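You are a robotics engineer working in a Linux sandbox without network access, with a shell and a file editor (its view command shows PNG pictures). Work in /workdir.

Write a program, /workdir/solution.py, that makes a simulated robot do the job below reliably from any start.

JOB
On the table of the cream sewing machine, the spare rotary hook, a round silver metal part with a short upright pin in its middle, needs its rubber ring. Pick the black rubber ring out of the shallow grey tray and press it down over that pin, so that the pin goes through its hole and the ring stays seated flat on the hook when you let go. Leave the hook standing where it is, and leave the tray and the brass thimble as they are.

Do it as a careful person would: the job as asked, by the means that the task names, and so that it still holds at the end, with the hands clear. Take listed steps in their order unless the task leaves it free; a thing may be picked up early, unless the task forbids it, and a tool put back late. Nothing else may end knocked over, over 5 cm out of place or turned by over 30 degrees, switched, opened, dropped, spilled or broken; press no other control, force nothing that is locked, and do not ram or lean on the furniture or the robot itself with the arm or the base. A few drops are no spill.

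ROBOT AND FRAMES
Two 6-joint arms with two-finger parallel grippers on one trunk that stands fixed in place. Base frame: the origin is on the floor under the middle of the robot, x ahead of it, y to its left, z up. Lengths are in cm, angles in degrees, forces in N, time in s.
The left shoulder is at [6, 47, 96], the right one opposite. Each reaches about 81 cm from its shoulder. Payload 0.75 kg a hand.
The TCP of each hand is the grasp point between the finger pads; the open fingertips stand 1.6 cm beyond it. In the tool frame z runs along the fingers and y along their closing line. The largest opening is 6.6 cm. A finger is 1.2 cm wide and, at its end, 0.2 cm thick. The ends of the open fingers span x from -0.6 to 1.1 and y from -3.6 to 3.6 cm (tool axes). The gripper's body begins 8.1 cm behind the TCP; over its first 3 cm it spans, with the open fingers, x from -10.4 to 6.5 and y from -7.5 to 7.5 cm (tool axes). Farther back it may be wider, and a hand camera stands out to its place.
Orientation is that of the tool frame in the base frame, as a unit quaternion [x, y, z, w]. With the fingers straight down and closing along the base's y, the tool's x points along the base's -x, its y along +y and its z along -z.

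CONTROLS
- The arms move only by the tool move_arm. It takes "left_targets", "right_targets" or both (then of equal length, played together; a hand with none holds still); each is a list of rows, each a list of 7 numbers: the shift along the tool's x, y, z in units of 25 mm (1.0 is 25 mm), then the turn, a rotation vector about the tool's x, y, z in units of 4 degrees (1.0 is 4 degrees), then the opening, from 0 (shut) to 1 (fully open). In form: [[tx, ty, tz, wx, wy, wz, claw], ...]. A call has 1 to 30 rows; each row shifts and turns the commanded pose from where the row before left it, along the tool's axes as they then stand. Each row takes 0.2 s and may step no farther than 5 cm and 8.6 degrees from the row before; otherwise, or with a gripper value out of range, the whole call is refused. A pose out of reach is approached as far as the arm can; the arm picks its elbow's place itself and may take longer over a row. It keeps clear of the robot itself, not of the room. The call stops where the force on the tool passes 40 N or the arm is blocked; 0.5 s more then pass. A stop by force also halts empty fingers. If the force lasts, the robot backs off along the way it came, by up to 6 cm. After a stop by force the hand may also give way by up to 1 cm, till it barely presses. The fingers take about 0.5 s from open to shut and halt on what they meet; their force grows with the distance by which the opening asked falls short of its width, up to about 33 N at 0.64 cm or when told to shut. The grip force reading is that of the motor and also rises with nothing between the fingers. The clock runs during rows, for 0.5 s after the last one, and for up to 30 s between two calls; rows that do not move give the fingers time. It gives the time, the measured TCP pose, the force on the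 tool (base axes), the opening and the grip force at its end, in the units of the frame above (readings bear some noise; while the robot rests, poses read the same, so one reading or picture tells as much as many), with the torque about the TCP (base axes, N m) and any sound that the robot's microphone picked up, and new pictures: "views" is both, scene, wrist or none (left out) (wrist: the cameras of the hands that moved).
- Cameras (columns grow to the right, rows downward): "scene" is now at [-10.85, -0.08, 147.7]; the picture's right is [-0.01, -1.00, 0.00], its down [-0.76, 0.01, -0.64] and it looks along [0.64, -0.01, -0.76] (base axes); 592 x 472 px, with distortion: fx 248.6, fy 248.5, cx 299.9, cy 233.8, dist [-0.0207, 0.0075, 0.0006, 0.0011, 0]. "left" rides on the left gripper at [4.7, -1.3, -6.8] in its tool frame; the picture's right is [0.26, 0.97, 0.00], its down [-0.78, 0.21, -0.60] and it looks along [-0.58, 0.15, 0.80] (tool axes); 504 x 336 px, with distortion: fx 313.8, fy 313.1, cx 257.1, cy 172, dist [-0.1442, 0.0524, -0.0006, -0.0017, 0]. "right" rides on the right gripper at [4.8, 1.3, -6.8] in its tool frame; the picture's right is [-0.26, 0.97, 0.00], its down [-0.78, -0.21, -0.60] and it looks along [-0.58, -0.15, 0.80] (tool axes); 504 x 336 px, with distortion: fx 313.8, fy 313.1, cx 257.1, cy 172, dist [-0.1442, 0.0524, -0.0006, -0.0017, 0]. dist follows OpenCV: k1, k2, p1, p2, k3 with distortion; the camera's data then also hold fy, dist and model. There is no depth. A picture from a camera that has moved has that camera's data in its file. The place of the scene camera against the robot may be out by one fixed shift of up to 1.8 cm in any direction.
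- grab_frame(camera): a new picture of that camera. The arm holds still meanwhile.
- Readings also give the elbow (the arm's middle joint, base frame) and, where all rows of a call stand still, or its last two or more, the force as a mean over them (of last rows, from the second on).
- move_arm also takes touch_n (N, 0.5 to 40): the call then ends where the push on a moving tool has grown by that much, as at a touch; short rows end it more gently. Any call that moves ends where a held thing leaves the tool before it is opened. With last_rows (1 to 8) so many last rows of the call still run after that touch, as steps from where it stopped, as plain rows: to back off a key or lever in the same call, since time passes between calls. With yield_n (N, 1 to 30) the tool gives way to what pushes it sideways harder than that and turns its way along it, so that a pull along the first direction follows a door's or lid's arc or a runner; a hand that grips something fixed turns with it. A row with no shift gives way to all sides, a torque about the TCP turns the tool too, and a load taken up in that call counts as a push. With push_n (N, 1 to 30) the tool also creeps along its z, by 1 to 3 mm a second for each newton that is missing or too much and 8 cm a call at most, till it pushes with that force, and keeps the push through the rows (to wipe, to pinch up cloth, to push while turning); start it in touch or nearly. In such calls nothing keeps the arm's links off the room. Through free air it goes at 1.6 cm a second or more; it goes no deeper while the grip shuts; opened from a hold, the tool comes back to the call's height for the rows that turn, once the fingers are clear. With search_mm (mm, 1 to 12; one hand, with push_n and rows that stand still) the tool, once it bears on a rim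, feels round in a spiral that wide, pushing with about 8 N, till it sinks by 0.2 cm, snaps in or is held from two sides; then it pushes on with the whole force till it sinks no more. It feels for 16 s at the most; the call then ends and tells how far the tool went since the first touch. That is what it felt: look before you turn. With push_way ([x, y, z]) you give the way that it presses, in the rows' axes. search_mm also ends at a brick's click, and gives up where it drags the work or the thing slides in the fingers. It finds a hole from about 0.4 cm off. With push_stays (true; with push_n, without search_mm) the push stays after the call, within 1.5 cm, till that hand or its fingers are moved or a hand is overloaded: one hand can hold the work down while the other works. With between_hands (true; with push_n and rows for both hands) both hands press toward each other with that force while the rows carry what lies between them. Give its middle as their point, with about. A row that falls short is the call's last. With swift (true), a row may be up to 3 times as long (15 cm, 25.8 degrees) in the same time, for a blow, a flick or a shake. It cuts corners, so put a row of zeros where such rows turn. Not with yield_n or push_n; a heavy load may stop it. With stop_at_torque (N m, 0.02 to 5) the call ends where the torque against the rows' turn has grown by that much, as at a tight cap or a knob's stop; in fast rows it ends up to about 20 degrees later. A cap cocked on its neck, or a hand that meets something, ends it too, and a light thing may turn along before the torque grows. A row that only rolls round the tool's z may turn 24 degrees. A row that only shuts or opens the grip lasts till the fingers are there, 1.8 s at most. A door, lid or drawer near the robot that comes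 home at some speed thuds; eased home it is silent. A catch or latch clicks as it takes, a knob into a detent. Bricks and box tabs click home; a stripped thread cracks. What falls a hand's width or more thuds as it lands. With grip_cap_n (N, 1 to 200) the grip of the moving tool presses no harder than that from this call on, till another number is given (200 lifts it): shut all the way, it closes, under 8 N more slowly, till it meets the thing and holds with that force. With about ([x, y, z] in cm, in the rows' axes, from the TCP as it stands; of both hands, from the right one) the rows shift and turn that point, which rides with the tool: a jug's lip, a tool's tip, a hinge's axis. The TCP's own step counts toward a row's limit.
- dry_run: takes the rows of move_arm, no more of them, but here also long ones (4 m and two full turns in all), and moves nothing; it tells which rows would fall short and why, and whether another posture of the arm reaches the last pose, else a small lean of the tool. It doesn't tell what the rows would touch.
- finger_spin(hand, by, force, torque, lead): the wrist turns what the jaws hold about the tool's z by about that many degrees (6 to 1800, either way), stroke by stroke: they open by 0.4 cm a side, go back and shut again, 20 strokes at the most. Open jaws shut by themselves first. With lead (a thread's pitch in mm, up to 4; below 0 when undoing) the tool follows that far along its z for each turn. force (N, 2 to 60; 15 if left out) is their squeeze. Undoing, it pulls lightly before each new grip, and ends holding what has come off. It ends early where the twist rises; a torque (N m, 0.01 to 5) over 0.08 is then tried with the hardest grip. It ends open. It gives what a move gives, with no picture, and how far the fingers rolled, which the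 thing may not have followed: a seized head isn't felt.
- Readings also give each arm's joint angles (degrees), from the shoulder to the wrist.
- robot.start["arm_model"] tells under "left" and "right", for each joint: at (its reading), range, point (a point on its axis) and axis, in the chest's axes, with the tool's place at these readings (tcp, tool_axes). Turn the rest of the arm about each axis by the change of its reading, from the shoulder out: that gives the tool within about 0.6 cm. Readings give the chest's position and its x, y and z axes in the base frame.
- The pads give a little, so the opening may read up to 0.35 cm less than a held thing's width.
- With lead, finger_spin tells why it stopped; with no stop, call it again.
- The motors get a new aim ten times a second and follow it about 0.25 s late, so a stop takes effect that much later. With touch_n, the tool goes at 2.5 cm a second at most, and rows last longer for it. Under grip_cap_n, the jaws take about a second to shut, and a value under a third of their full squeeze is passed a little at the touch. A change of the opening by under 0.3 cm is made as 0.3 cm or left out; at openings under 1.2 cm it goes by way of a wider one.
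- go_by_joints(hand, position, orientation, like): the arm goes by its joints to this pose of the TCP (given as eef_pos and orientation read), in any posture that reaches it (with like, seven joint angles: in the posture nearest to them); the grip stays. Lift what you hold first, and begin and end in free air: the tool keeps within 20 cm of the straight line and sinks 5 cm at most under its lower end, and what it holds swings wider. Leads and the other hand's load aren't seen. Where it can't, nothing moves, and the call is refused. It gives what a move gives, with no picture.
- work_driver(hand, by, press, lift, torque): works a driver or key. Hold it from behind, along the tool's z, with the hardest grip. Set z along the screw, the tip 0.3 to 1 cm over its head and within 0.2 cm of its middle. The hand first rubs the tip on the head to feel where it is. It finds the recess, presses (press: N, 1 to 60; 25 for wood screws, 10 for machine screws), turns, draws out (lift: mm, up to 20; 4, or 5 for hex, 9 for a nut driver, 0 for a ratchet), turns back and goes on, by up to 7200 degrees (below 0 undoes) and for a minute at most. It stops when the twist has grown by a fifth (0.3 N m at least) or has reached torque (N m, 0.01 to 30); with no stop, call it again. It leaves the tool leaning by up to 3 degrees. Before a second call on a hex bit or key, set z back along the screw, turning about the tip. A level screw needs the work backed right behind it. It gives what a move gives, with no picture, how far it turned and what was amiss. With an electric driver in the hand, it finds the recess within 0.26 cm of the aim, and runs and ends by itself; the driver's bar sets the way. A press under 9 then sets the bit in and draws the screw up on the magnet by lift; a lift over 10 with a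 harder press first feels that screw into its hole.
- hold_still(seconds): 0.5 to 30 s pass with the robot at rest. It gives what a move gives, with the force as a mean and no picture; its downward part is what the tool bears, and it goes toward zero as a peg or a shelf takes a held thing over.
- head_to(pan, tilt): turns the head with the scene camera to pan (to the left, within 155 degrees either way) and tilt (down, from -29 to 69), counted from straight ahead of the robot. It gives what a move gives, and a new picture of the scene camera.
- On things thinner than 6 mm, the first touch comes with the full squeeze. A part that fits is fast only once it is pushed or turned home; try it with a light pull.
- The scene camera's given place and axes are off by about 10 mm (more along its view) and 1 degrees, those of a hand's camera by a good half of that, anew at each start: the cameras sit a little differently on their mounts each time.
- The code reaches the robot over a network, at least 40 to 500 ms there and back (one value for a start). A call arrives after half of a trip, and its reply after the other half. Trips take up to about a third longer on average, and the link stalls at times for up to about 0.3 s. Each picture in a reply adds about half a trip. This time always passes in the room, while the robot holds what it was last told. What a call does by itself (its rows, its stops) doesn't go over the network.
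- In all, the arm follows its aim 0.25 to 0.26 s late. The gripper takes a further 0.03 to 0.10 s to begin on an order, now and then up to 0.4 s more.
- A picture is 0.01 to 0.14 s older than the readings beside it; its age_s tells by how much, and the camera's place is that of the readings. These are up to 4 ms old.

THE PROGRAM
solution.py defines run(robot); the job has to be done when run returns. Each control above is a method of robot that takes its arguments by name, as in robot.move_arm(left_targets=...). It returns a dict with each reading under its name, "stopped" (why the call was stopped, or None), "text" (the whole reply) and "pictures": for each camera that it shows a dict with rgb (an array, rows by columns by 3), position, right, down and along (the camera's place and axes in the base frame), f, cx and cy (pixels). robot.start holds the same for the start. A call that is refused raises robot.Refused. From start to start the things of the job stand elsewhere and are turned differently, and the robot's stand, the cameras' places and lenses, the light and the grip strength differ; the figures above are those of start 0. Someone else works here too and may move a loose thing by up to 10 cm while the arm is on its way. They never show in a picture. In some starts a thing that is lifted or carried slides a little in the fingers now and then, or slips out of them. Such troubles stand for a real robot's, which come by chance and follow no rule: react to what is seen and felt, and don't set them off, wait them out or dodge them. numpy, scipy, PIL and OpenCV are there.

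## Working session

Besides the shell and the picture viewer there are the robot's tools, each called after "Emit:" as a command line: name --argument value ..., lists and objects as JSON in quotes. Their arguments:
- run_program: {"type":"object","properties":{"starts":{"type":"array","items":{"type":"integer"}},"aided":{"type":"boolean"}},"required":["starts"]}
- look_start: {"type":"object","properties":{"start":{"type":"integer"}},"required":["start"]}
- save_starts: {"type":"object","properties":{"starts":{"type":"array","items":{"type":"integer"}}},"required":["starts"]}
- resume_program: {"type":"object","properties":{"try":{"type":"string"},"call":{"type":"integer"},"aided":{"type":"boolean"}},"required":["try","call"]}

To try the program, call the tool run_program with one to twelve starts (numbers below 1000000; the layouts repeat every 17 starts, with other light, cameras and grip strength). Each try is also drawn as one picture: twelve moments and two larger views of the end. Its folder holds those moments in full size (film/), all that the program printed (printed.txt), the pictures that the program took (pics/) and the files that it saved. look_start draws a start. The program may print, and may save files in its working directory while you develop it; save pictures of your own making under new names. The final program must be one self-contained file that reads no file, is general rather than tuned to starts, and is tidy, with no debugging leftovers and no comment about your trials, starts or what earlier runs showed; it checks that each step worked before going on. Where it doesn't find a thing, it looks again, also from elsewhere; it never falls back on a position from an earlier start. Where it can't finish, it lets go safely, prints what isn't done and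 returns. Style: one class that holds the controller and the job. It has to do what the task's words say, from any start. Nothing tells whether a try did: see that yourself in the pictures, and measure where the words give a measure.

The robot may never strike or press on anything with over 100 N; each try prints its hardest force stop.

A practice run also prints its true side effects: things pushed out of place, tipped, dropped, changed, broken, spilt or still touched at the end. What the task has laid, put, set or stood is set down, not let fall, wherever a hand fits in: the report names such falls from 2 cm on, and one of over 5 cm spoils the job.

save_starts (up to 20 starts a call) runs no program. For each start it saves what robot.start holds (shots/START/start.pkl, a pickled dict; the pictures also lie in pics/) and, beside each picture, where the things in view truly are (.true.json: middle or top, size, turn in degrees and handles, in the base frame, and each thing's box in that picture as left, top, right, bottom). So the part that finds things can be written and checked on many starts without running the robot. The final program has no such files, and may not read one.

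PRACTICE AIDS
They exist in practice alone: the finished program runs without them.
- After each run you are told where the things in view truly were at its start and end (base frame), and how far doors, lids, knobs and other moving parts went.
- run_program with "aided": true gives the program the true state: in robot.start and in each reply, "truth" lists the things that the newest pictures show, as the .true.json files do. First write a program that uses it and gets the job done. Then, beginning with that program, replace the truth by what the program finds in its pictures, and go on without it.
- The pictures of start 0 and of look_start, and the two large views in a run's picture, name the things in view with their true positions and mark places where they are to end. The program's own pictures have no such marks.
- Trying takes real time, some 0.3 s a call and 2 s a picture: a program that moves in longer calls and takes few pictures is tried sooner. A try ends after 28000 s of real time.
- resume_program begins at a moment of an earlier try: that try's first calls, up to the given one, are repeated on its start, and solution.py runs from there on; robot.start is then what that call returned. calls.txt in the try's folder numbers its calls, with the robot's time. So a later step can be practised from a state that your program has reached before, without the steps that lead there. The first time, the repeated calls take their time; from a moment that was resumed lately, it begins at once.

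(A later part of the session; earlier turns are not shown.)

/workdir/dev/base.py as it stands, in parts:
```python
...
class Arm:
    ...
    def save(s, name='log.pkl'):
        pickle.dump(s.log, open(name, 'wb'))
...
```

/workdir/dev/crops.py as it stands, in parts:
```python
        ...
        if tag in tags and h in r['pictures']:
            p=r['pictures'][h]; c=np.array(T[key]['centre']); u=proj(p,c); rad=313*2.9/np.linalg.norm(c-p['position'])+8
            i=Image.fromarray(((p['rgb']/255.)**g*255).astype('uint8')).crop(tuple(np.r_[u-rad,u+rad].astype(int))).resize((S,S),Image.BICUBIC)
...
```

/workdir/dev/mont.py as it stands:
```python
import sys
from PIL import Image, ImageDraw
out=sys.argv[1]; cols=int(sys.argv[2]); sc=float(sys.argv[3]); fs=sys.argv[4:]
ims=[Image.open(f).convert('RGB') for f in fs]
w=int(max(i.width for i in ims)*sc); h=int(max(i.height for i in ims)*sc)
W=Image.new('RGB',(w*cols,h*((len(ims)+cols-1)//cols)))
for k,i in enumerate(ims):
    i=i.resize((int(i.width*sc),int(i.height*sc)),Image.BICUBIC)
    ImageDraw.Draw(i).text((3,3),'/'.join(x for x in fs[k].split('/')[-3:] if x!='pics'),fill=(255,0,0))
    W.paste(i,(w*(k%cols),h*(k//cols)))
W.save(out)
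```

View /tmp/a.png

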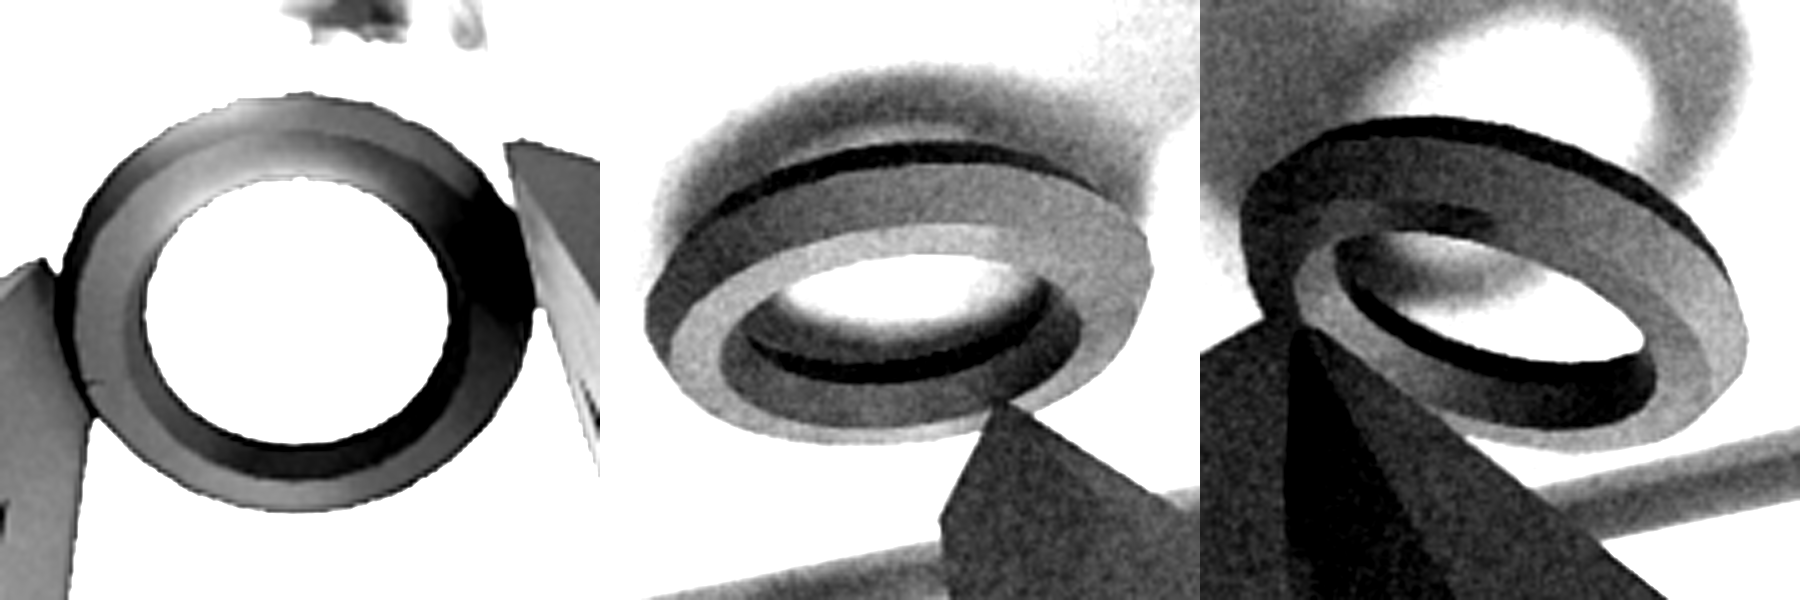

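```bash
cd /workdir/dev && cat > vis.py <<'E'
import itertools
import cv2
import numpy as np
from scipy.spatial.transform import Rotation

UP = np.array([0.0, 0.0, 1.0])
TABLE_Z = 73.0
# profiles (radius, height), counter-clockwise
RING = np.array([(1.4, -.25), (1.5, 0), (1.4, .25), (1.1, .25), (1.0, 0), (1.1, -.25)])
HOOK = np.array([(0, -1.6), (1.6, -1.6), (1.6, -.55), (1.7, -.45), (1.4, 0), (.62, 0), (.62, 1.1), (.52, 1.2), (0, 1.2)])

def turn(v): return Rotation.from_rotvec(v).as_matrix()
def unit(v): return v / np.linalg.norm(v, axis=-1, keepdims=True)

def view_of(picture, pos=None, axes=None):
    v = dict(picture)
    v['axes'] = np.array([v['right'], v['down'], v['along']]).T if axes is None else axes
    if pos is not None: v['position'] = pos
    v['grey'] = np.sqrt(v['rgb'].astype(np.float32).mean(2) + 8)
    v['slopes'] = {}
    return v

def project(view, points):
    c = (points - view['position']) @ view['axes']
    z = np.maximum(c[..., 2], 0.1)
    x, y = c[..., 0] / z, c[..., 1] / z
    k1, k2, p1, p2, k3 = view['dist']
    r = x * x + y * y
    g = 1 + r * (k1 + r * (k2 + r * k3))
    return np.stack([view['f'] * (x * g + 2 * p1 * x * y + p2 * (r + 2 * x * x)) + view['cx'],
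                     view['fy'] * (y * g + p1 * (r + 2 * y * y) + 2 * p2 * x * y) + view['cy']], -1)

def sight(view, pixel):
    K = np.array([[view['f'], 0, view['cx']], [0, view['fy'], view['cy']], [0, 0, 1]])
    xy = cv2.undistortPoints(np.array([[pixel]], float), K, np.array(view['dist'], float))
    return view['axes'] @ unit(np.append(xy, 1))

def slopes(view, blur):
    if blur not in view['slopes']:
        g = cv2.GaussianBlur(view['grey'], (0, 0), blur)
        s = np.dstack([cv2.Sobel(g, -1, 1, 0), cv2.Sobel(g, -1, 0, 1)]) / 8
        view['slopes'][blur] = s / (np.median(np.linalg.norm(s, axis=2)) + 0.01 / blur)
    return view['slopes'][blur]

def sample(field, px):
    px = px.astype(np.float32).reshape(-1, px.shape[-2], 2)
    return cv2.remap(field, px, None, cv2.INTER_LINEAR)

def inside(profile, p):
    r, z = np.hypot(p[..., 0], p[..., 1]), p[..., 2]
    odd = np.zeros(r.shape, bool)
    for (r0, z0), (r1, z1) in zip(profile, np.roll(profile, -1, 0)):
        if z0 != z1:
            odd ^= ((z0 > z) != (z1 > z)) & (r < r0 + (z - z0) * (r1 - r0) / (z1 - z0))
    return odd

def edges(profile, eye, density=32):
    """points, tangents, outward direction (zero on creases), in the part's frame"""
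    out = []
    side = np.roll(profile, -1, 0) - profile
    normal = side[:, ::-1] * [1, -1]
    for k, (r, z) in enumerate(profile):
        if r == 0: continue
        a = np.arctan2(eye[1], eye[0]) + np.linspace(0, 2 * np.pi, int(density * max(r, 1)), endpoint=False)
        radial = np.c_[np.cos(a), np.sin(a), 0 * a]
        p = r * radial + z * UP
        n0, n1 = (unit(n[0] * radial + n[1] * UP) for n in (normal[k - 1], normal[k]))
        f0, f1 = (((eye - p) * n).sum(1) > 0 for n in (n0, n1))
        out.append(np.c_[p, np.cross(UP, radial), (n0 + n1) * (f0 != f1)[:, None], 0 * a + k][f0 | f1])
        if side[k][0] == 0:
            for s in (-1, 1):
                b = a[0] + s * np.arccos(min(1, r / np.hypot(*eye[:2])))
                n = np.array([np.cos(b), np.sin(b), 0])
                out.append(np.array([np.r_[r * n + (z + t * side[k][1]) * UP, UP, n, k + .5] for t in np.linspace(.1, .9, density // 4)]))
    e = np.vstack(out)
    rays = e[:, None, :3] + unit(eye - e[:, :3])[:, None] * np.linspace(.03, 3, 40)[:, None]
    return e[~inside(profile, rays).any(1)]

def outline(view, profile, pos, axes, density=32):
    e = edges(profile, (view['position'] - pos) @ axes, density)
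    p, t, o = (e[:, i:i + 3] @ axes.T for i in (0, 3, 6))
    px = project(view, pos + p)
    n = unit((project(view, pos + p + .01 * t) - px)[:, ::-1] * [1, -1])
    sign = np.sign(((project(view, pos + p + .01 * o) - px) * n).sum(1)) * (len(profile) == 6)
    return e[:, :3], px, n, sign, e[:, 9]

def support(g, n, sign):
    across = g[..., 0] * n[:, 0] + g[..., 1] * n[:, 1]
    along = np.abs(g[..., 0] * n[:, 1] - g[..., 1] * n[:, 0])
    return np.where(sign == 0, np.abs(across), across * sign), along

def match(g, n, sign):
    a, b = support(g, n, sign)
    return ((np.maximum(a, 0) ** 2 - b * b) / (a * a + b * b + 2)).mean(-1)

def sharp(g, n, sign):
    a, b = support(g, n, sign)
    return np.log1p(np.maximum(a - b, 0)).mean(-1)

def fit(view, profile, pos, axes=np.eye(3), reach=3, depth=.12, tilt=False, mask=None):
    for stage, step in enumerate((1, .5, .25, .12)):
        p, px, n, sign, kk = outline(view, profile, pos, axes)
        H, W = view['grey'].shape
        ok = sample(np.ones((H, W), np.float32) if mask is None else mask, px)[0] > .99
        if ok.sum() < 20: return pos, axes, 0
        p, n, sign = p[ok], n[ok], sign[ok]
        ray = pos - view['position']; dist = np.linalg.norm(ray); pix = dist / view['f']
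        u = unit(np.cross(ray, view['axes'][:, 1])); v = np.cross(unit(ray), u)
        basis = np.array([u, v, ray / 1.5]) * pix * step
        g = slopes(view, 0.8)
        m, d = (reach, int(depth * 1.5 / pix) + 1) if stage == 0 else (2, 2)
        grid = np.array(list(itertools.product(range(-m, m + 1), range(-m, m + 1), range(-d, d + 1)))) @ basis + pos
        pos = grid[sharp(sample(g, project(view, grid[:, None] + p @ axes.T)), n, sign).argmax()]
        if tilt:
            moves = np.array(list(itertools.product((0, -1, 1), repeat=5)))
            for _ in range(8):
                P = pos + moves[:, :3] @ basis * .7
                A = axes @ turn(np.c_[moves[:, 3:], 0 * moves[:, 0]] * pix * step / 1.5)
                best = sharp(sample(g, project(view, P[:, None] + p @ A.transpose(0, 2, 1))), n, sign).argmax()
                pos, axes = P[best], A[best]
                if best == 0: break
    return pos, axes, match(sample(g, project(view, pos + p @ axes.T)), n, sign)[0]

def search(view, profile, z, near=None, radius=0, keep=5):
    H, W = view['grey'].shape
    found = []
    T = 42
    for v, u in itertools.product(range(T // 2, H, T), range(T // 2, W, T)):
        ray = sight(view, (u, v))
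        if ray[2] > -.3: continue
        dist = (z - view['position'][2]) / ray[2]
        spot = view['position'] + ray * dist
        if dist > 65 or (near is not None and np.linalg.norm((spot - near)[:2]) > radius + .1 * dist / -ray[2]): continue
        stride = 1 if dist > 24 else 2 if dist > 13 else 3
        o = np.arange(-T // 2, T // 2, stride)
        shifts = np.array(list(itertools.product(o, o)), np.float32)
        _, px, n, sign, _ = outline(view, profile, spot, np.eye(3), 14)
        g = slopes(view, .8 * stride)
        best = []
        for scale in (.86, .93, 1, 1.07, 1.15):
            s = match(sample(g, shifts[:, None] + np.float32((px - (u, v)) * scale + (u, v))), np.float32(n), np.float32(sign))
            best.append((s.max(), view['position'] + sight(view, shifts[s.argmax()] + (u, v)) * dist / scale))
        found.append(max(best, key=lambda b: b[0]))
    found.sort(key=lambda b: -b[0])
    return sorted([(*fit(view, profile, p), s) for s, p in found[:keep]], key=lambda f: -f[2])
E
cat > data.py <<'E'
import pickle, glob, numpy as np, cv2
from PIL import Image
np.set_printoptions(precision=2,suppress=True,linewidth=200)
def shots(pat, tags):
    for d in sorted(sum([glob.glob('/workdir/runs/'+p) for p in pat.split()],[])):
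        for tag,h,r,T in pickle.load(open(d+'/log.pkl','rb')):
            if tag in tags and h in r['pictures']: yield d.split('/')[-1],tag,h,r,T
def tile(view, pxs, centre, rad, label, S=300, gamma=.8):
    k=S/(2*rad); M=np.array([[k,0,S/2-k*centre[0]],[0,k,S/2-k*centre[1]]])
    im=cv2.warpAffine(((view['rgb']/255.)**gamma*255).astype('uint8'),M,(S,S),flags=cv2.INTER_CUBIC)
    for px,c in zip(pxs,[(255,0,0),(0,255,0),(0,128,255)]):
        for q in px@M[:,:2].T+M[:,2]: cv2.circle(im,(int(q[0]*8),int(q[1]*8)),7,c,-1,cv2.LINE_AA,3)
    cv2.putText(im,label,(2,12),0,.42,(255,255,0),1,cv2.LINE_AA); return im
def sheet(ims, cols, f='/tmp/a.png'):
    ims=ims+[ims[0]*0]*(-len(ims)%cols)
    Image.fromarray(np.vstack([np.hstack(ims[i:i+cols]) for i in range(0,len(ims),cols)])).save(f)
E
cat > t3.py <<'E'
from vis import *; from data import *
import time
res=[]
for key,prof,z,tags in (('hook',HOOK,74.6,('hookfar','hooknear')),('tyre',RING,73.7,('ringfar','ringmid','ringnear'))):
    ims=[]
    for d,tag,h,r,T in shots('008* 009*',tags):
        v=view_of(r['pictures'][h]); c=np.r_[T[key]['centre'][:2],z]; t=time.time()
        f=search(v,prof,z,c,12); pos,A,s,s0=f[0]
        other=[x[2] for x in f if np.linalg.norm(project(v,x[0])-project(v,pos))>15]
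        p2,A2,s2=fit(v,prof,pos,tilt=True)
        print(d,tag,pos-c,'%.2f %.2f other %.2f'%(s0,s,max(other+[0])),'tilt',p2-c,np.degrees(A2[:2,2]),'%.2f'%s2,'%.1fs'%(time.time()-t))
        res.append((key,d,tag,h,r,T,p2,A2))
        ims.append(tile(v,[outline(v,prof,p2,A2)[1]],project(v,p2),313*2.3/np.linalg.norm(p2-v['position']),d+tag))
    sheet(ims[:24:2] if key=='hook' else ims[2:36:3],6,f'/tmp/{key}.png')
pickle.dump(res,open('/tmp/fits.pkl','wb'))
E
python3 t3.py; python3 mont.py /tmp/a.png 1 1 /tmp/hook.png /tmp/tyre.png
```

```text
008_start1 hookfar [-1.02  0.14  2.32] 0.71 0.72 other 0.40 tilt [-1.01  0.13  2.24] [-2.76 -0.2 ] 0.76 0.6s
008_start13 hookfar [0.12 3.16 0.82] 0.45 0.50 other 0.27 tilt [-0.07  3.35  0.96] [4.75 1.2 ] 0.54 0.5s
009_start0 hookfar [ 0.41 -0.18  0.01] 0.45 0.56 other 0.35 tilt [ 0.38 -0.18  0.06] [-1.78  2.02] 0.60 0.6s
009_start0 hooknear [ 0.85  0.89 -3.43] 0.38 0.38 other 0.34 tilt [ 1.61  1.37 -4.77] [-1.22  3.55] 0.37 0.5s
009_start10 hookfar [-0.76 -0.63  0.43] 0.49 0.55 other 0.30 tilt [-0.74 -0.61  0.41] [-1.19 -0.94] 0.54 0.5s
009_start10 hooknear [-0.9  -0.76  0.66] 0.43 0.48 other 0.35 tilt [-0.79 -0.62  0.52] [-0.17 -3.05] 0.50 0.5s
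009_start11 hookfar [ 0.35 -0.12  0.33] 0.65 0.75 other 0.36 tilt [0.2  0.04 0.47] [3.41 2.48] 0.79 0.6s
009_start11 hooknear [ 0.35 -0.19  0.11] 0.63 0.71 other 0.32 tilt [ 0.41 -0.26  0.04] [-2.37  3.34] 0.73 0.5s
009_start12 hookfar [-0.58  0.88  0.68] 0.48 0.55 other 0.35 tilt [-0.57  0.91  0.68] [-0.51 -2.5 ] 0.54 0.6s
009_start12 hooknear [-0.48  1.22  0.4 ] 0.54 0.58 other 0.35 tilt [-0.39  1.35  0.26] [-2.3  -1.91] 0.57 0.5s
009_start2 hookfar [-0.39  1.02  0.89] 0.59 0.70 other 0.48 tilt [-0.37  1.02  0.85] [ 0.24 -0.22] 0.70 0.6s
009_start2 hooknear [-0.16  0.82  0.57] 0.59 0.59 other 0.37 tilt [-0.16  0.81  0.57] [ 0.   -1.44] 0.62 0.6s
009_start3 hookfar [-1.01  0.67  0.58] 0.74 0.72 other 0.43 tilt [-1.04  0.75  0.66] [-2.37 -1.66] 0.75 0.6s
009_start3 hooknear [-1.08  0.5   0.54] 0.66 0.68 other 0.40 tilt [-1.07  0.5   0.53] [-1.25 -0.72] 0.72 0.5s
009_start4 hookfar [-0.5   1.39  0.64] 0.70 0.74 other 0.39 tilt [-0.47  1.39  0.63] [-2.81 -0.49] 0.77 0.6s
009_start4 hooknear [-0.28  1.33  0.43] 0.62 0.68 other 0.45 tilt [-0.26  1.33  0.4 ] [-1.24 -1.22] 0.72 0.5s
009_start5 hookfar [-0.18  0.61  1.25] 0.76 0.82 other 0.43 tilt [-0.18  0.64  1.29] [-0.24 -0.45] 0.83 0.6s
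009_start5 hooknear [-0.09  0.45  0.9 ] 0.55 0.69 other 0.43 tilt [-0.09  0.44  0.93] [-0.69  1.72] 0.70 0.6s
009_start6 hookfar [-0.22  2.02  0.96] 0.59 0.64 other 0.42 tilt [-0.18  1.99  0.87] [ 1.12 -2.02] 0.66 0.5s
009_start6 hooknear [-0.16  1.66  0.89] 0.62 0.70 other 0.47 tilt [-0.16  1.66  0.88] [0.66 0.  ] 0.70 0.5s
009_start7 hookfar [-1.    0.57  0.17] 0.75 0.69 other 0.31 tilt [-1.04  0.58  0.23] [0.25 1.95] 0.70 0.6s
009_start7 hooknear [-0.24  0.22 -0.81] 0.59 0.55 other 0.42 tilt [-1.01  0.73  0.73] [2.83 2.11] 0.71 0.5s
009_start8 hookfar [-0.92  1.   -0.79] 0.54 0.68 other 0.39 tilt [-0.94  1.08 -0.67] [-4.49 -4.23] 0.77 0.6s
009_start8 hooknear [-0.75  1.07 -0.43] 0.53 0.65 other 0.36 tilt [-0.74  1.07 -0.45] [-3.08 -2.7 ] 0.74 0.5s
009_start9 hookfar [-0.1   2.54  0.05] 0.55 0.57 other 0.34 tilt [ 0.87  1.89 -0.86] [0.75 0.02] 0.61 0.5s
009_start9 hooknear [ 0.94  1.65 -0.71] 0.55 0.65 other 0.31 tilt [ 0.96  1.63 -0.73] [0.   0.38] 0.66 0.4s
008_start1 ringfar [-1.32  0.32  2.48] 0.87 0.83 other 0.35 tilt [-0.88 -0.19  1.62] [ 0.55 -3.37] 0.88 0.5s
008_start1 ringmid [-0.75 -0.12  1.23] 0.52 0.70 other 0.34 tilt [-0.78 -0.08  1.31] [ 0.36 -1.25] 0.70 0.4s
008_start1 ringnear [-0.73 -0.15  1.2 ] 0.66 0.63 other 0.40 tilt [-0.8  -0.08  1.36] [ 1.43 -4.29] 0.61 0.4s
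008_start13 ringfar [-0.94  3.1   0.8 ] 0.73 0.73 other 0.36 tilt [-0.91  3.14  0.78] [0.95 4.85] 0.77 0.4s
008_start13 ringmid [-0.62  2.59  0.7 ] 0.74 0.69 other 0.38 tilt [-0.62  2.59  0.7 ] [0.17 0.34] 0.69 0.3s
008_start13 ringnear [-0.69  2.35  0.79] 0.69 0.56 other 0.40 tilt [-0.85  2.46  0.92] [1.13 4.46] 0.65 0.3s
009_start0 ringfar [-0.06 -0.73  0.42] 0.87 0.85 other 0.22 tilt [ 0.5  -0.34 -0.36] [1.91 3.53] 0.82 0.5s
009_start0 ringmid [-0.09 -0.45  0.21] 0.80 0.74 other 0.31 tilt [ 0.49 -0.09 -0.54] [0.74 3.38] 0.77 0.4s
009_start0 ringnear [ 0.27 -0.02 -0.78] 0.67 0.66 other 0.27 tilt [ 0.12 -0.08 -0.52] [ 4.49 -2.34] 0.68 0.4s
009_start10 ringfar [-1.66 -0.96  0.99] 0.76 0.71 other 0.25 tilt [-1.4  -0.76  0.68] [-4.03 -1.98] 0.72 0.5s
009_start10 ringmid [-1.3  -0.59  0.58] 0.70 0.63 other 0.24 tilt [-0.8 -0.3  0.1] [2.54 0.87] 0.67 0.4s
009_start10 ringnear [-0.61 -0.14 -0.06] 0.52 0.53 other 0.21 tilt [-0.71 -0.19  0.07] [2.94 0.65] 0.58 0.4s
009_start11 ringfar [-0.34  0.49  1.15] 0.73 0.87 other 0.36 tilt [ 0.7  -0.28 -0.01] [0.58 2.69] 0.85 0.5s
009_start11 ringmid [ 0.61 -0.19 -0.21] 0.65 0.80 other 0.36 tilt [ 0.56 -0.16 -0.15] [1.85 2.66] 0.79 0.4s
009_start11 ringnear [ 0.27  0.03 -0.24] 0.74 0.65 other 0.37 tilt [ 0.14  0.08 -0.08] [ 2.26 -0.82] 0.66 0.4s
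009_start12 ringfar [0.13 1.18 0.11] 0.68 0.72 other 0.36 tilt [0.13 1.18 0.11] [0.02 0.27] 0.73 0.5s
009_start12 ringmid [ 0.17  1.24 -0.09] 0.49 0.77 other 0.27 tilt [ 0.18  1.26 -0.11] [-0.42  0.  ] 0.77 0.4s
009_start12 ringnear [-0.47  0.74  0.46] 0.67 0.61 other 0.27 tilt [ 0.05  1.19 -0.04] [0.68 0.53] 0.72 0.3s
009_start2 ringfar [ 0.24  0.82 -0.34] 0.56 0.85 other 0.20 tilt [-0.05  0.97  0.23] [ 5.41 -4.85] 0.89 0.5s
009_start2 ringmid [ 0.31  0.67 -0.18] 0.79 0.75 other 0.27 tilt [0.15 0.74 0.09] [ 4.32 -5.31] 0.75 0.5s
009_start2 ringnear [ 0.34  0.63 -0.1 ] 0.57 0.66 other 0.29 tilt [0.15 0.68 0.23] [ 6.59 -3.91] 0.68 0.4s
009_start3 ringfar [-0.56  0.41 -0.32] 0.87 0.86 other 0.24 tilt [-0.64  0.49 -0.17] [ 0.27 -3.61] 0.86 0.5s
009_start3 ringmid [-1.2   0.75  0.67] 0.87 0.72 other 0.25 tilt [-1.05  0.58  0.33] [-5.01  5.36] 0.75 0.4s
009_start3 ringnear [-0.92  0.4  -0.17] 0.73 0.65 other 0.27 tilt [-0.97  0.51  0.08] [-3.97 -6.75] 0.65 0.4s
009_start4 ringfar [ 0.09  1.05 -0.24] 0.87 0.88 other 0.25 tilt [ 0.    1.11 -0.1 ] [ 0.27 -1.97] 0.87 0.4s
009_start4 ringmid [-0.28  1.35  0.  ] 0.86 0.73 other 0.28 tilt [-0.4   1.41  0.4 ] [-4.55  3.42] 0.79 0.4s
009_start4 ringnear [-0.13  1.32 -0.14] 0.84 0.69 other 0.33 tilt [-0.2   1.35 -0.03] [ 0.78 -1.64] 0.70 0.4s
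009_start5 ringfar [0.17 0.28 0.38] 0.89 0.93 other 0.28 tilt [0.06 0.34 0.58] [ 2.46 -1.11] 0.93 0.5s
009_start5 ringmid [0.06 0.33 0.4 ] 0.85 0.82 other 0.28 tilt [0.08 0.32 0.37] [-0.38  0.38] 0.82 0.5s
009_start5 ringnear [-0.27  0.54  0.54] 0.85 0.74 other 0.41 tilt [-0.3   0.55  0.61] [-0.31 -2.21] 0.74 0.4s
009_start6 ringfar [-0.64  2.25  1.06] 0.84 0.83 other 0.35 tilt [-0.58  2.21  1.  ] [-0.74  0.74] 0.83 0.5s
009_start6 ringmid [-0.52  1.77  0.91] 0.84 0.76 other 0.53 tilt [-0.35  1.67  0.7 ] [-2.42  0.35] 0.78 0.4s
009_start6 ringnear [-0.41  1.52  0.86] 0.69 0.62 other 0.55 tilt [-0.35  1.47  0.72] [-4.54  0.41] 0.65 0.4s
009_start7 ringfar [-1.1  -0.03 -0.27] 0.92 0.92 other 0.25 tilt [-1.27  0.06  0.14] [7.08 1.71] 0.93 0.5s
009_start7 ringmid [-1.11  0.42  0.05] 0.81 0.73 other 0.25 tilt [-1.26  0.4   0.62] [-2.24  8.52] 0.76 0.5s
009_start7 ringnear [-0.7   0.24 -0.  ] 0.66 0.67 other 0.30 tilt [-0.85  0.29  0.3 ] [10.22  0.96] 0.68 0.4s
009_start8 ringfar [-1.23  1.46 -0.32] 0.88 0.89 other 0.17 tilt [-1.1   1.38 -0.53] [-6.21 -1.93] 0.90 0.5s
009_start8 ringmid [-0.96  1.39 -0.46] 0.77 0.81 other 0.32 tilt [-0.81  1.28 -0.72] [-4.98  1.7 ] 0.82 0.5s
009_start8 ringnear [-0.71  1.28 -0.44] 0.80 0.78 other 0.32 tilt [-0.57  1.19 -0.68] [-4.75  3.05] 0.80 0.4s
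009_start9 ringfar [ 0.24  2.04 -0.7 ] 0.82 0.79 other 0.41 tilt [ 0.26  2.03 -0.78] [-2.72  3.55] 0.78 0.5s
009_start9 ringmid [ 0.54  1.76 -0.69] 0.80 0.72 other 0.42 tilt [ 0.59  1.72 -0.75] [-1.01 -0.61] 0.75 0.4s
009_start9 ringnear [ 0.67  1.58 -0.63] 0.83 0.70 other 0.45 tilt [ 0.66  1.58 -0.64] [0.31 0.99] 0.70 0.3s
```

View /tmp/a.png

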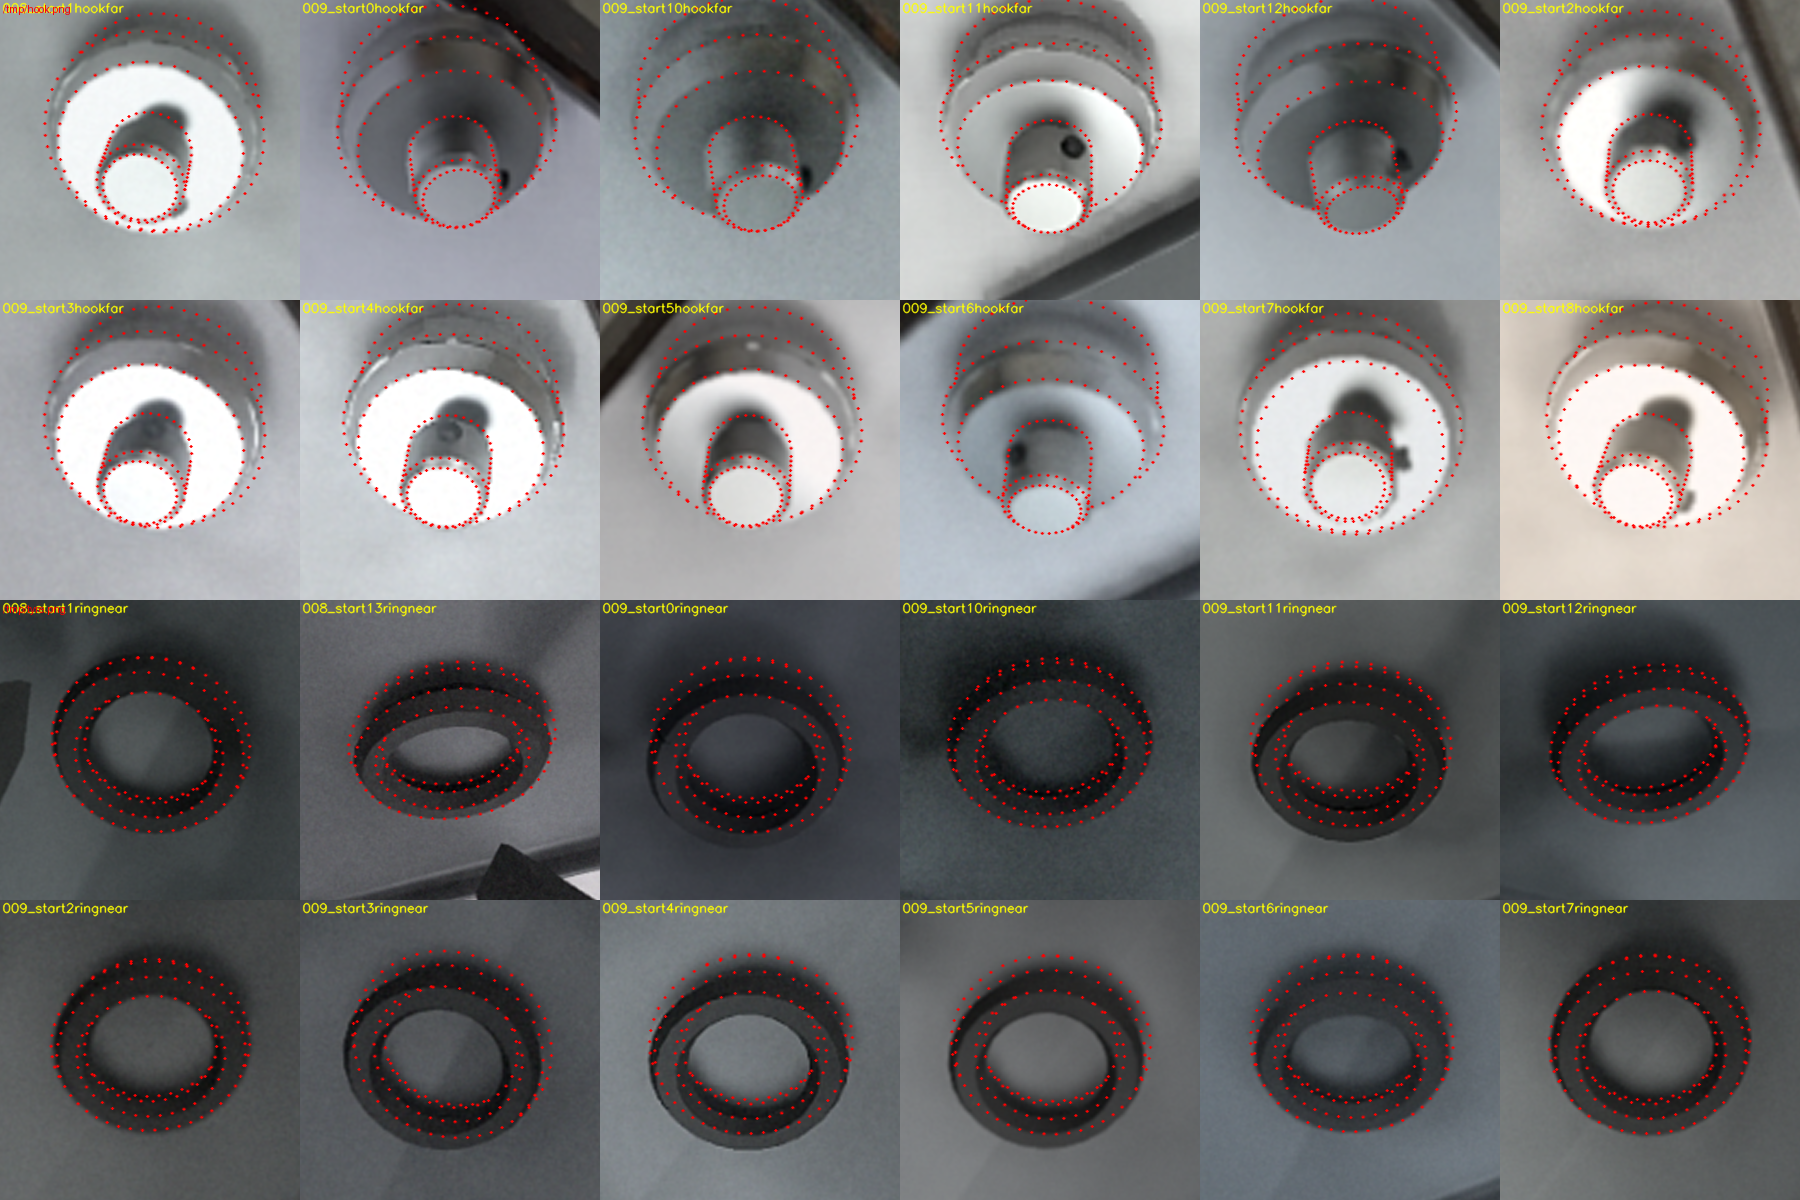

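```bash
cd /workdir && ls && ls dev runs && cat dev/aid1.py
```

```text
dev
pics
runs
shots
solution.py
start0
summ.py
dev:
aid1.py
aid2.py
base.py
crop.py
crops.py
data.py
e1.py
e2.py
e3.py
e4.py
e5.py
e6.py
geo.py
mont.py
sheet.py
t1.py
t2.py
t3.py
vis.py

runs:
002_start0
003_start0
004_start0
005_start0
006_start0
007_start13
008_start1
008_start13
009_start0
009_start10
009_start11
009_start12
009_start2
009_start3
009_start4
009_start5
009_start6
009_start7
009_start8
009_start9
import pickle
import numpy as np
from scipy.spatial.transform import Rotation
np.set_printoptions(precision=2, suppress=True, linewidth=200)
UP = np.array([0, 0, 1.0])
TABLE_Z = 73.0
FULL = 6.6

def turn(v): return Rotation.from_rotvec(v).as_matrix()
def twist(a, b): return np.r_[b[0] - a[0], Rotation.from_matrix(b[1] @ a[1].T).as_rotvec()]
def shifted(pose, t): return pose[0] + t[:3], turn(t[3:]) @ pose[1]
def attitude(heading, lean): return turn(UP * heading) @ np.diag([-1.0, 1, -1]) @ turn([0, -lean, 0])

class Job:
    def __init__(s, robot):
        s.robot = robot; s.state = robot.start; s.log = []
        s.cmd = {h: s.pose(h) for h in ('left', 'right')}
        s.claw = {h: 1.0 for h in s.cmd}
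        s.play = {h: np.radians([[-.2, -1.8, -.5, -.3, -.25, -.25], [.2, .4, .5, .3, .25, .25]]) for h in s.cmd}
        s.T = {}
        s.note('start', 'left')
    def note(s, tag, h, extra=''):
        r = s.state
        for t in r.get('truth', []):
            for k in ('tyre', 'hook', 'tray', 'thimble'):
                if k in t['name']: s.T[k] = t
        s.log.append((tag, h, dict(r), dict(s.T)))
        print(f"{tag:8s} t {r['time_s']} {extra} F {np.linalg.norm(r[h+'_contact_force']):.0f} {r[h+'_contact_force'][2]} w {r[h+'_gripper_width']}", 'ring', s.T['tyre']['centre'], s.T['tyre']['tilt'], 'hook', s.T['hook']['centre'][:2], 'tray', s.T['tray']['centre'][:2], r['stopped'] or '')
    def true(s, k): return np.array(s.T[k]['centre'])
    def pose(s, h): return np.array(s.state[h + '_eef_pos']), Rotation.from_quat(s.state[h + '_orientation']).as_matrix()
    def joints(s, h): return np.radians(np.delete(s.state[h + '_joint angles'], 2))
    def jacobian(s, h, q):
        m = s.robot.start['arm_model'][h]
        R, t, axes, pts = np.eye(3), np.zeros(3), [], []
        for a, p, d in zip(np.delete(m['axis'], 2, 0), np.delete(m['point'], 2, 0), q - np.radians(np.delete(m['at'], 2))):
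            axes.append(R @ a); pts.append(R @ p + t)
            S = turn(a * d); t = R @ (p - S @ p) + t; R = R @ S
        tcp = R @ m['tcp'] + t
        return np.array([np.r_[np.cross(a, tcp - p), a] for a, p in zip(axes, pts)]).T
    def send(s, h, poses, **kw):
        rows = []; at = s.cmd[h]
        for pose in poses:
            t = twist(at, pose)
            n = int(max(np.linalg.norm(t[:3]) / 4.8, np.degrees(np.linalg.norm(t[3:])) / 8.2)) + 1
            for _ in range(n):
                rows.append([*(at[1].T @ t[:3] / n / 2.5), *(np.degrees(at[1].T @ t[3:]) / n / 4), s.claw[h]])
                at = shifted(at, t / n)
        s.cmd[h] = at
        for i in range(0, len(rows), 30):
            s.state = s.robot.move_arm(**{h + '_targets': np.array(rows[i:i + 30]).tolist()}, **kw)
            if s.state['stopped']:
                s.cmd[h] = s.pose(h); return False
        return True
    def move(s, h, goal, step=2.5, tol=0.1, tries=1, learn=True, tag='move'):
        for _ in range(tries):
            here = s.pose(h); q = s.joints(h); way = twist(here, goal); lo, hi = s.play[h]
            lag = np.linalg.solve(s.jacobian(h, q), twist(here, s.cmd[h]))
            n = int(max(np.linalg.norm(way[:3]) / step, np.degrees(np.linalg.norm(way[3:])) / 6)) + 1
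            poses = []
            for k in range(1, n + 1):
                dq = np.linalg.solve(s.jacobian(h, q), way / n); q = q + dq
                lag = np.clip(lag + 30 * dq, lo, hi)
                poses.append(shifted(shifted(here, way * k / n), s.jacobian(h, q + lag / 2) @ lag))
            ok = s.send(h, poses + poses[-1:] * 2)
            seen = np.linalg.solve(s.jacobian(h, s.joints(h) + lag / 2), twist(s.pose(h), s.cmd[h]))
            if ok and learn:
                a, b = lag <= lo, lag >= hi
                lo[a] = np.minimum(seen[a], 0); hi[b] = np.maximum(seen[b], 0)
            err = twist(goal, s.pose(h))
            s.note(tag, h, f'err {err[:3]} {np.degrees(np.linalg.norm(err[3:])):.1f} lag {np.degrees(seen)}')
            if np.linalg.norm(err[:3]) < tol: break
    def jaws(s, h, width, **kw):
        s.claw[h] = width / FULL; s.send(h, [s.cmd[h]] * 4, **kw); s.note('jaws', h)
    def look(s, h, tag):
        r = s.robot.grab_frame(camera=h)
        s.state = {**s.state, **r}
        for t in r.get('truth', []):
            for k in ('tyre', 'hook', 'tray', 'thimble'):
                if k in t['name']: s.T[k] = t
        s.log.append((tag, h, dict(s.state), dict(s.T)))
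    def run(s):
        for h, sg in (('left', 1), ('right', -1)):
            s.move(h, (np.array([30, 19 * sg, 98.]), attitude(np.radians(-35 * sg), np.radians(-5))), step=4)
        for h in s.cmd: s.look(h, 'survey')
        sh = {'left': np.array([6, 47.]), 'right': np.array([6, -47.])}
        far = lambda h: max(np.linalg.norm(s.true(k)[:2] - sh[h]) for k in ('tyre', 'hook'))
        h = min(sh, key=far); o = 'left' if h == 'right' else 'right'; sg = 1 if o == 'left' else -1
        s.move(o, (np.array([28, 32 * sg, 100.]), attitude(np.radians(-55 * sg), np.radians(5))), step=4)
        lean = np.arcsin(np.clip((far(h) - 55.5) / 21.6, 0, .6))
        print('hand', h, 'lean', np.degrees(lean))
        def at(P, back=0, up=0):
            d = P[:2] - sh[h]; hd = np.arctan2(d[1], d[0]); R = attitude(hd, lean)
            f = np.array([np.cos(hd), np.sin(hd), 0])
            corner = R @ [.48, 0, 1.6]
            return P + up * UP - back * f - (corner + .2 * UP + f * min(.48, .08 / max(np.tan(lean), .01))), R
        sight = lean + np.radians(29)
        foot = lambda: s.true('hook') - 1.4 * UP
        s.move(h, at(foot(), 7 * np.sin(sight) * .7, 2 + 7 * np.cos(sight))); s.look(h, 'hookfar')
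        s.move(h, at(s.true('tyre'), 8 * np.sin(sight), 1.5 + 8 * np.cos(sight))); s.look(h, 'ringfar')
        s.move(h, at(s.true('tyre'), 3 * np.sin(sight), 1 + 3 * np.cos(sight))); s.look(h, 'ringmid')
        s.claw[h] = 4.4 / FULL
        s.move(h, at(s.true('tyre'), 0, 1.3), tries=4, step=1); s.look(h, 'ringnear')
        s.move(h, at(s.true('tyre'), 0, -.5), step=.3, learn=False, tag='down'); s.look(h, 'ringdown')
        s.move(h, shifted(s.pose(h), np.r_[0, 0, .1, 0, 0, 0]), learn=False, tag='unload')
        s.jaws(h, 0, grip_cap_n=12); s.look(h, 'grip')
        s.move(h, shifted(s.pose(h), np.r_[0, 0, 3.8, 0, 0, 0]), step=.8, tries=2, tol=.3, tag='lift'); s.look(h, 'lift')
        s.look(o, 'other')
        if s.true('tyre')[2] < 75: return
        s.move(h, at(foot(), 3, 4.8), step=1.5, tag='carry'); s.look(h, 'hookmid')
        s.move(h, at(foot(), 0, 4.4), step=1, tag='over', tries=3); s.look(h, 'hooknear')
        def servo(up, **k):
            s.move(h, shifted(s.pose(h), np.r_[foot() + up * UP - s.true('tyre'), 0, 0, 0]), **k)
        if s.true('tyre')[2] < 75.5: return
        servo(3.5, tries=4, tag='servo'); s.look(h, 'hooklow')
        servo(1.8, step=.3, learn=False, tag='seat')
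        keep = s.cmd[h]
        s.send(h, [shifted(keep, np.r_[0, 0, -d, 0, 0, 0]) for d in (.25, .5, .75, .75)]); s.note('press', h, str(s.pose(h)[0]))
        s.look(h, 'press')
        s.send(h, [shifted(keep, np.r_[0, 0, .5, 0, 0, 0])]); s.note('relax', h, str(s.pose(h)[0]))
        s.jaws(h, 5); s.look(h, 'open')
        s.move(h, shifted(s.pose(h), np.r_[0, 0, 2.5, 0, 0, 0]), step=.8, tag='rise')
        s.claw[h] = 1
        s.move(h, at(foot(), 3, 5.5), step=1.5, tag='back'); s.look(h, 'check')

def run(robot):
    j = Job(robot)
    try: j.run()
    finally: pickle.dump(j.log, open('log.pkl', 'wb'))
```

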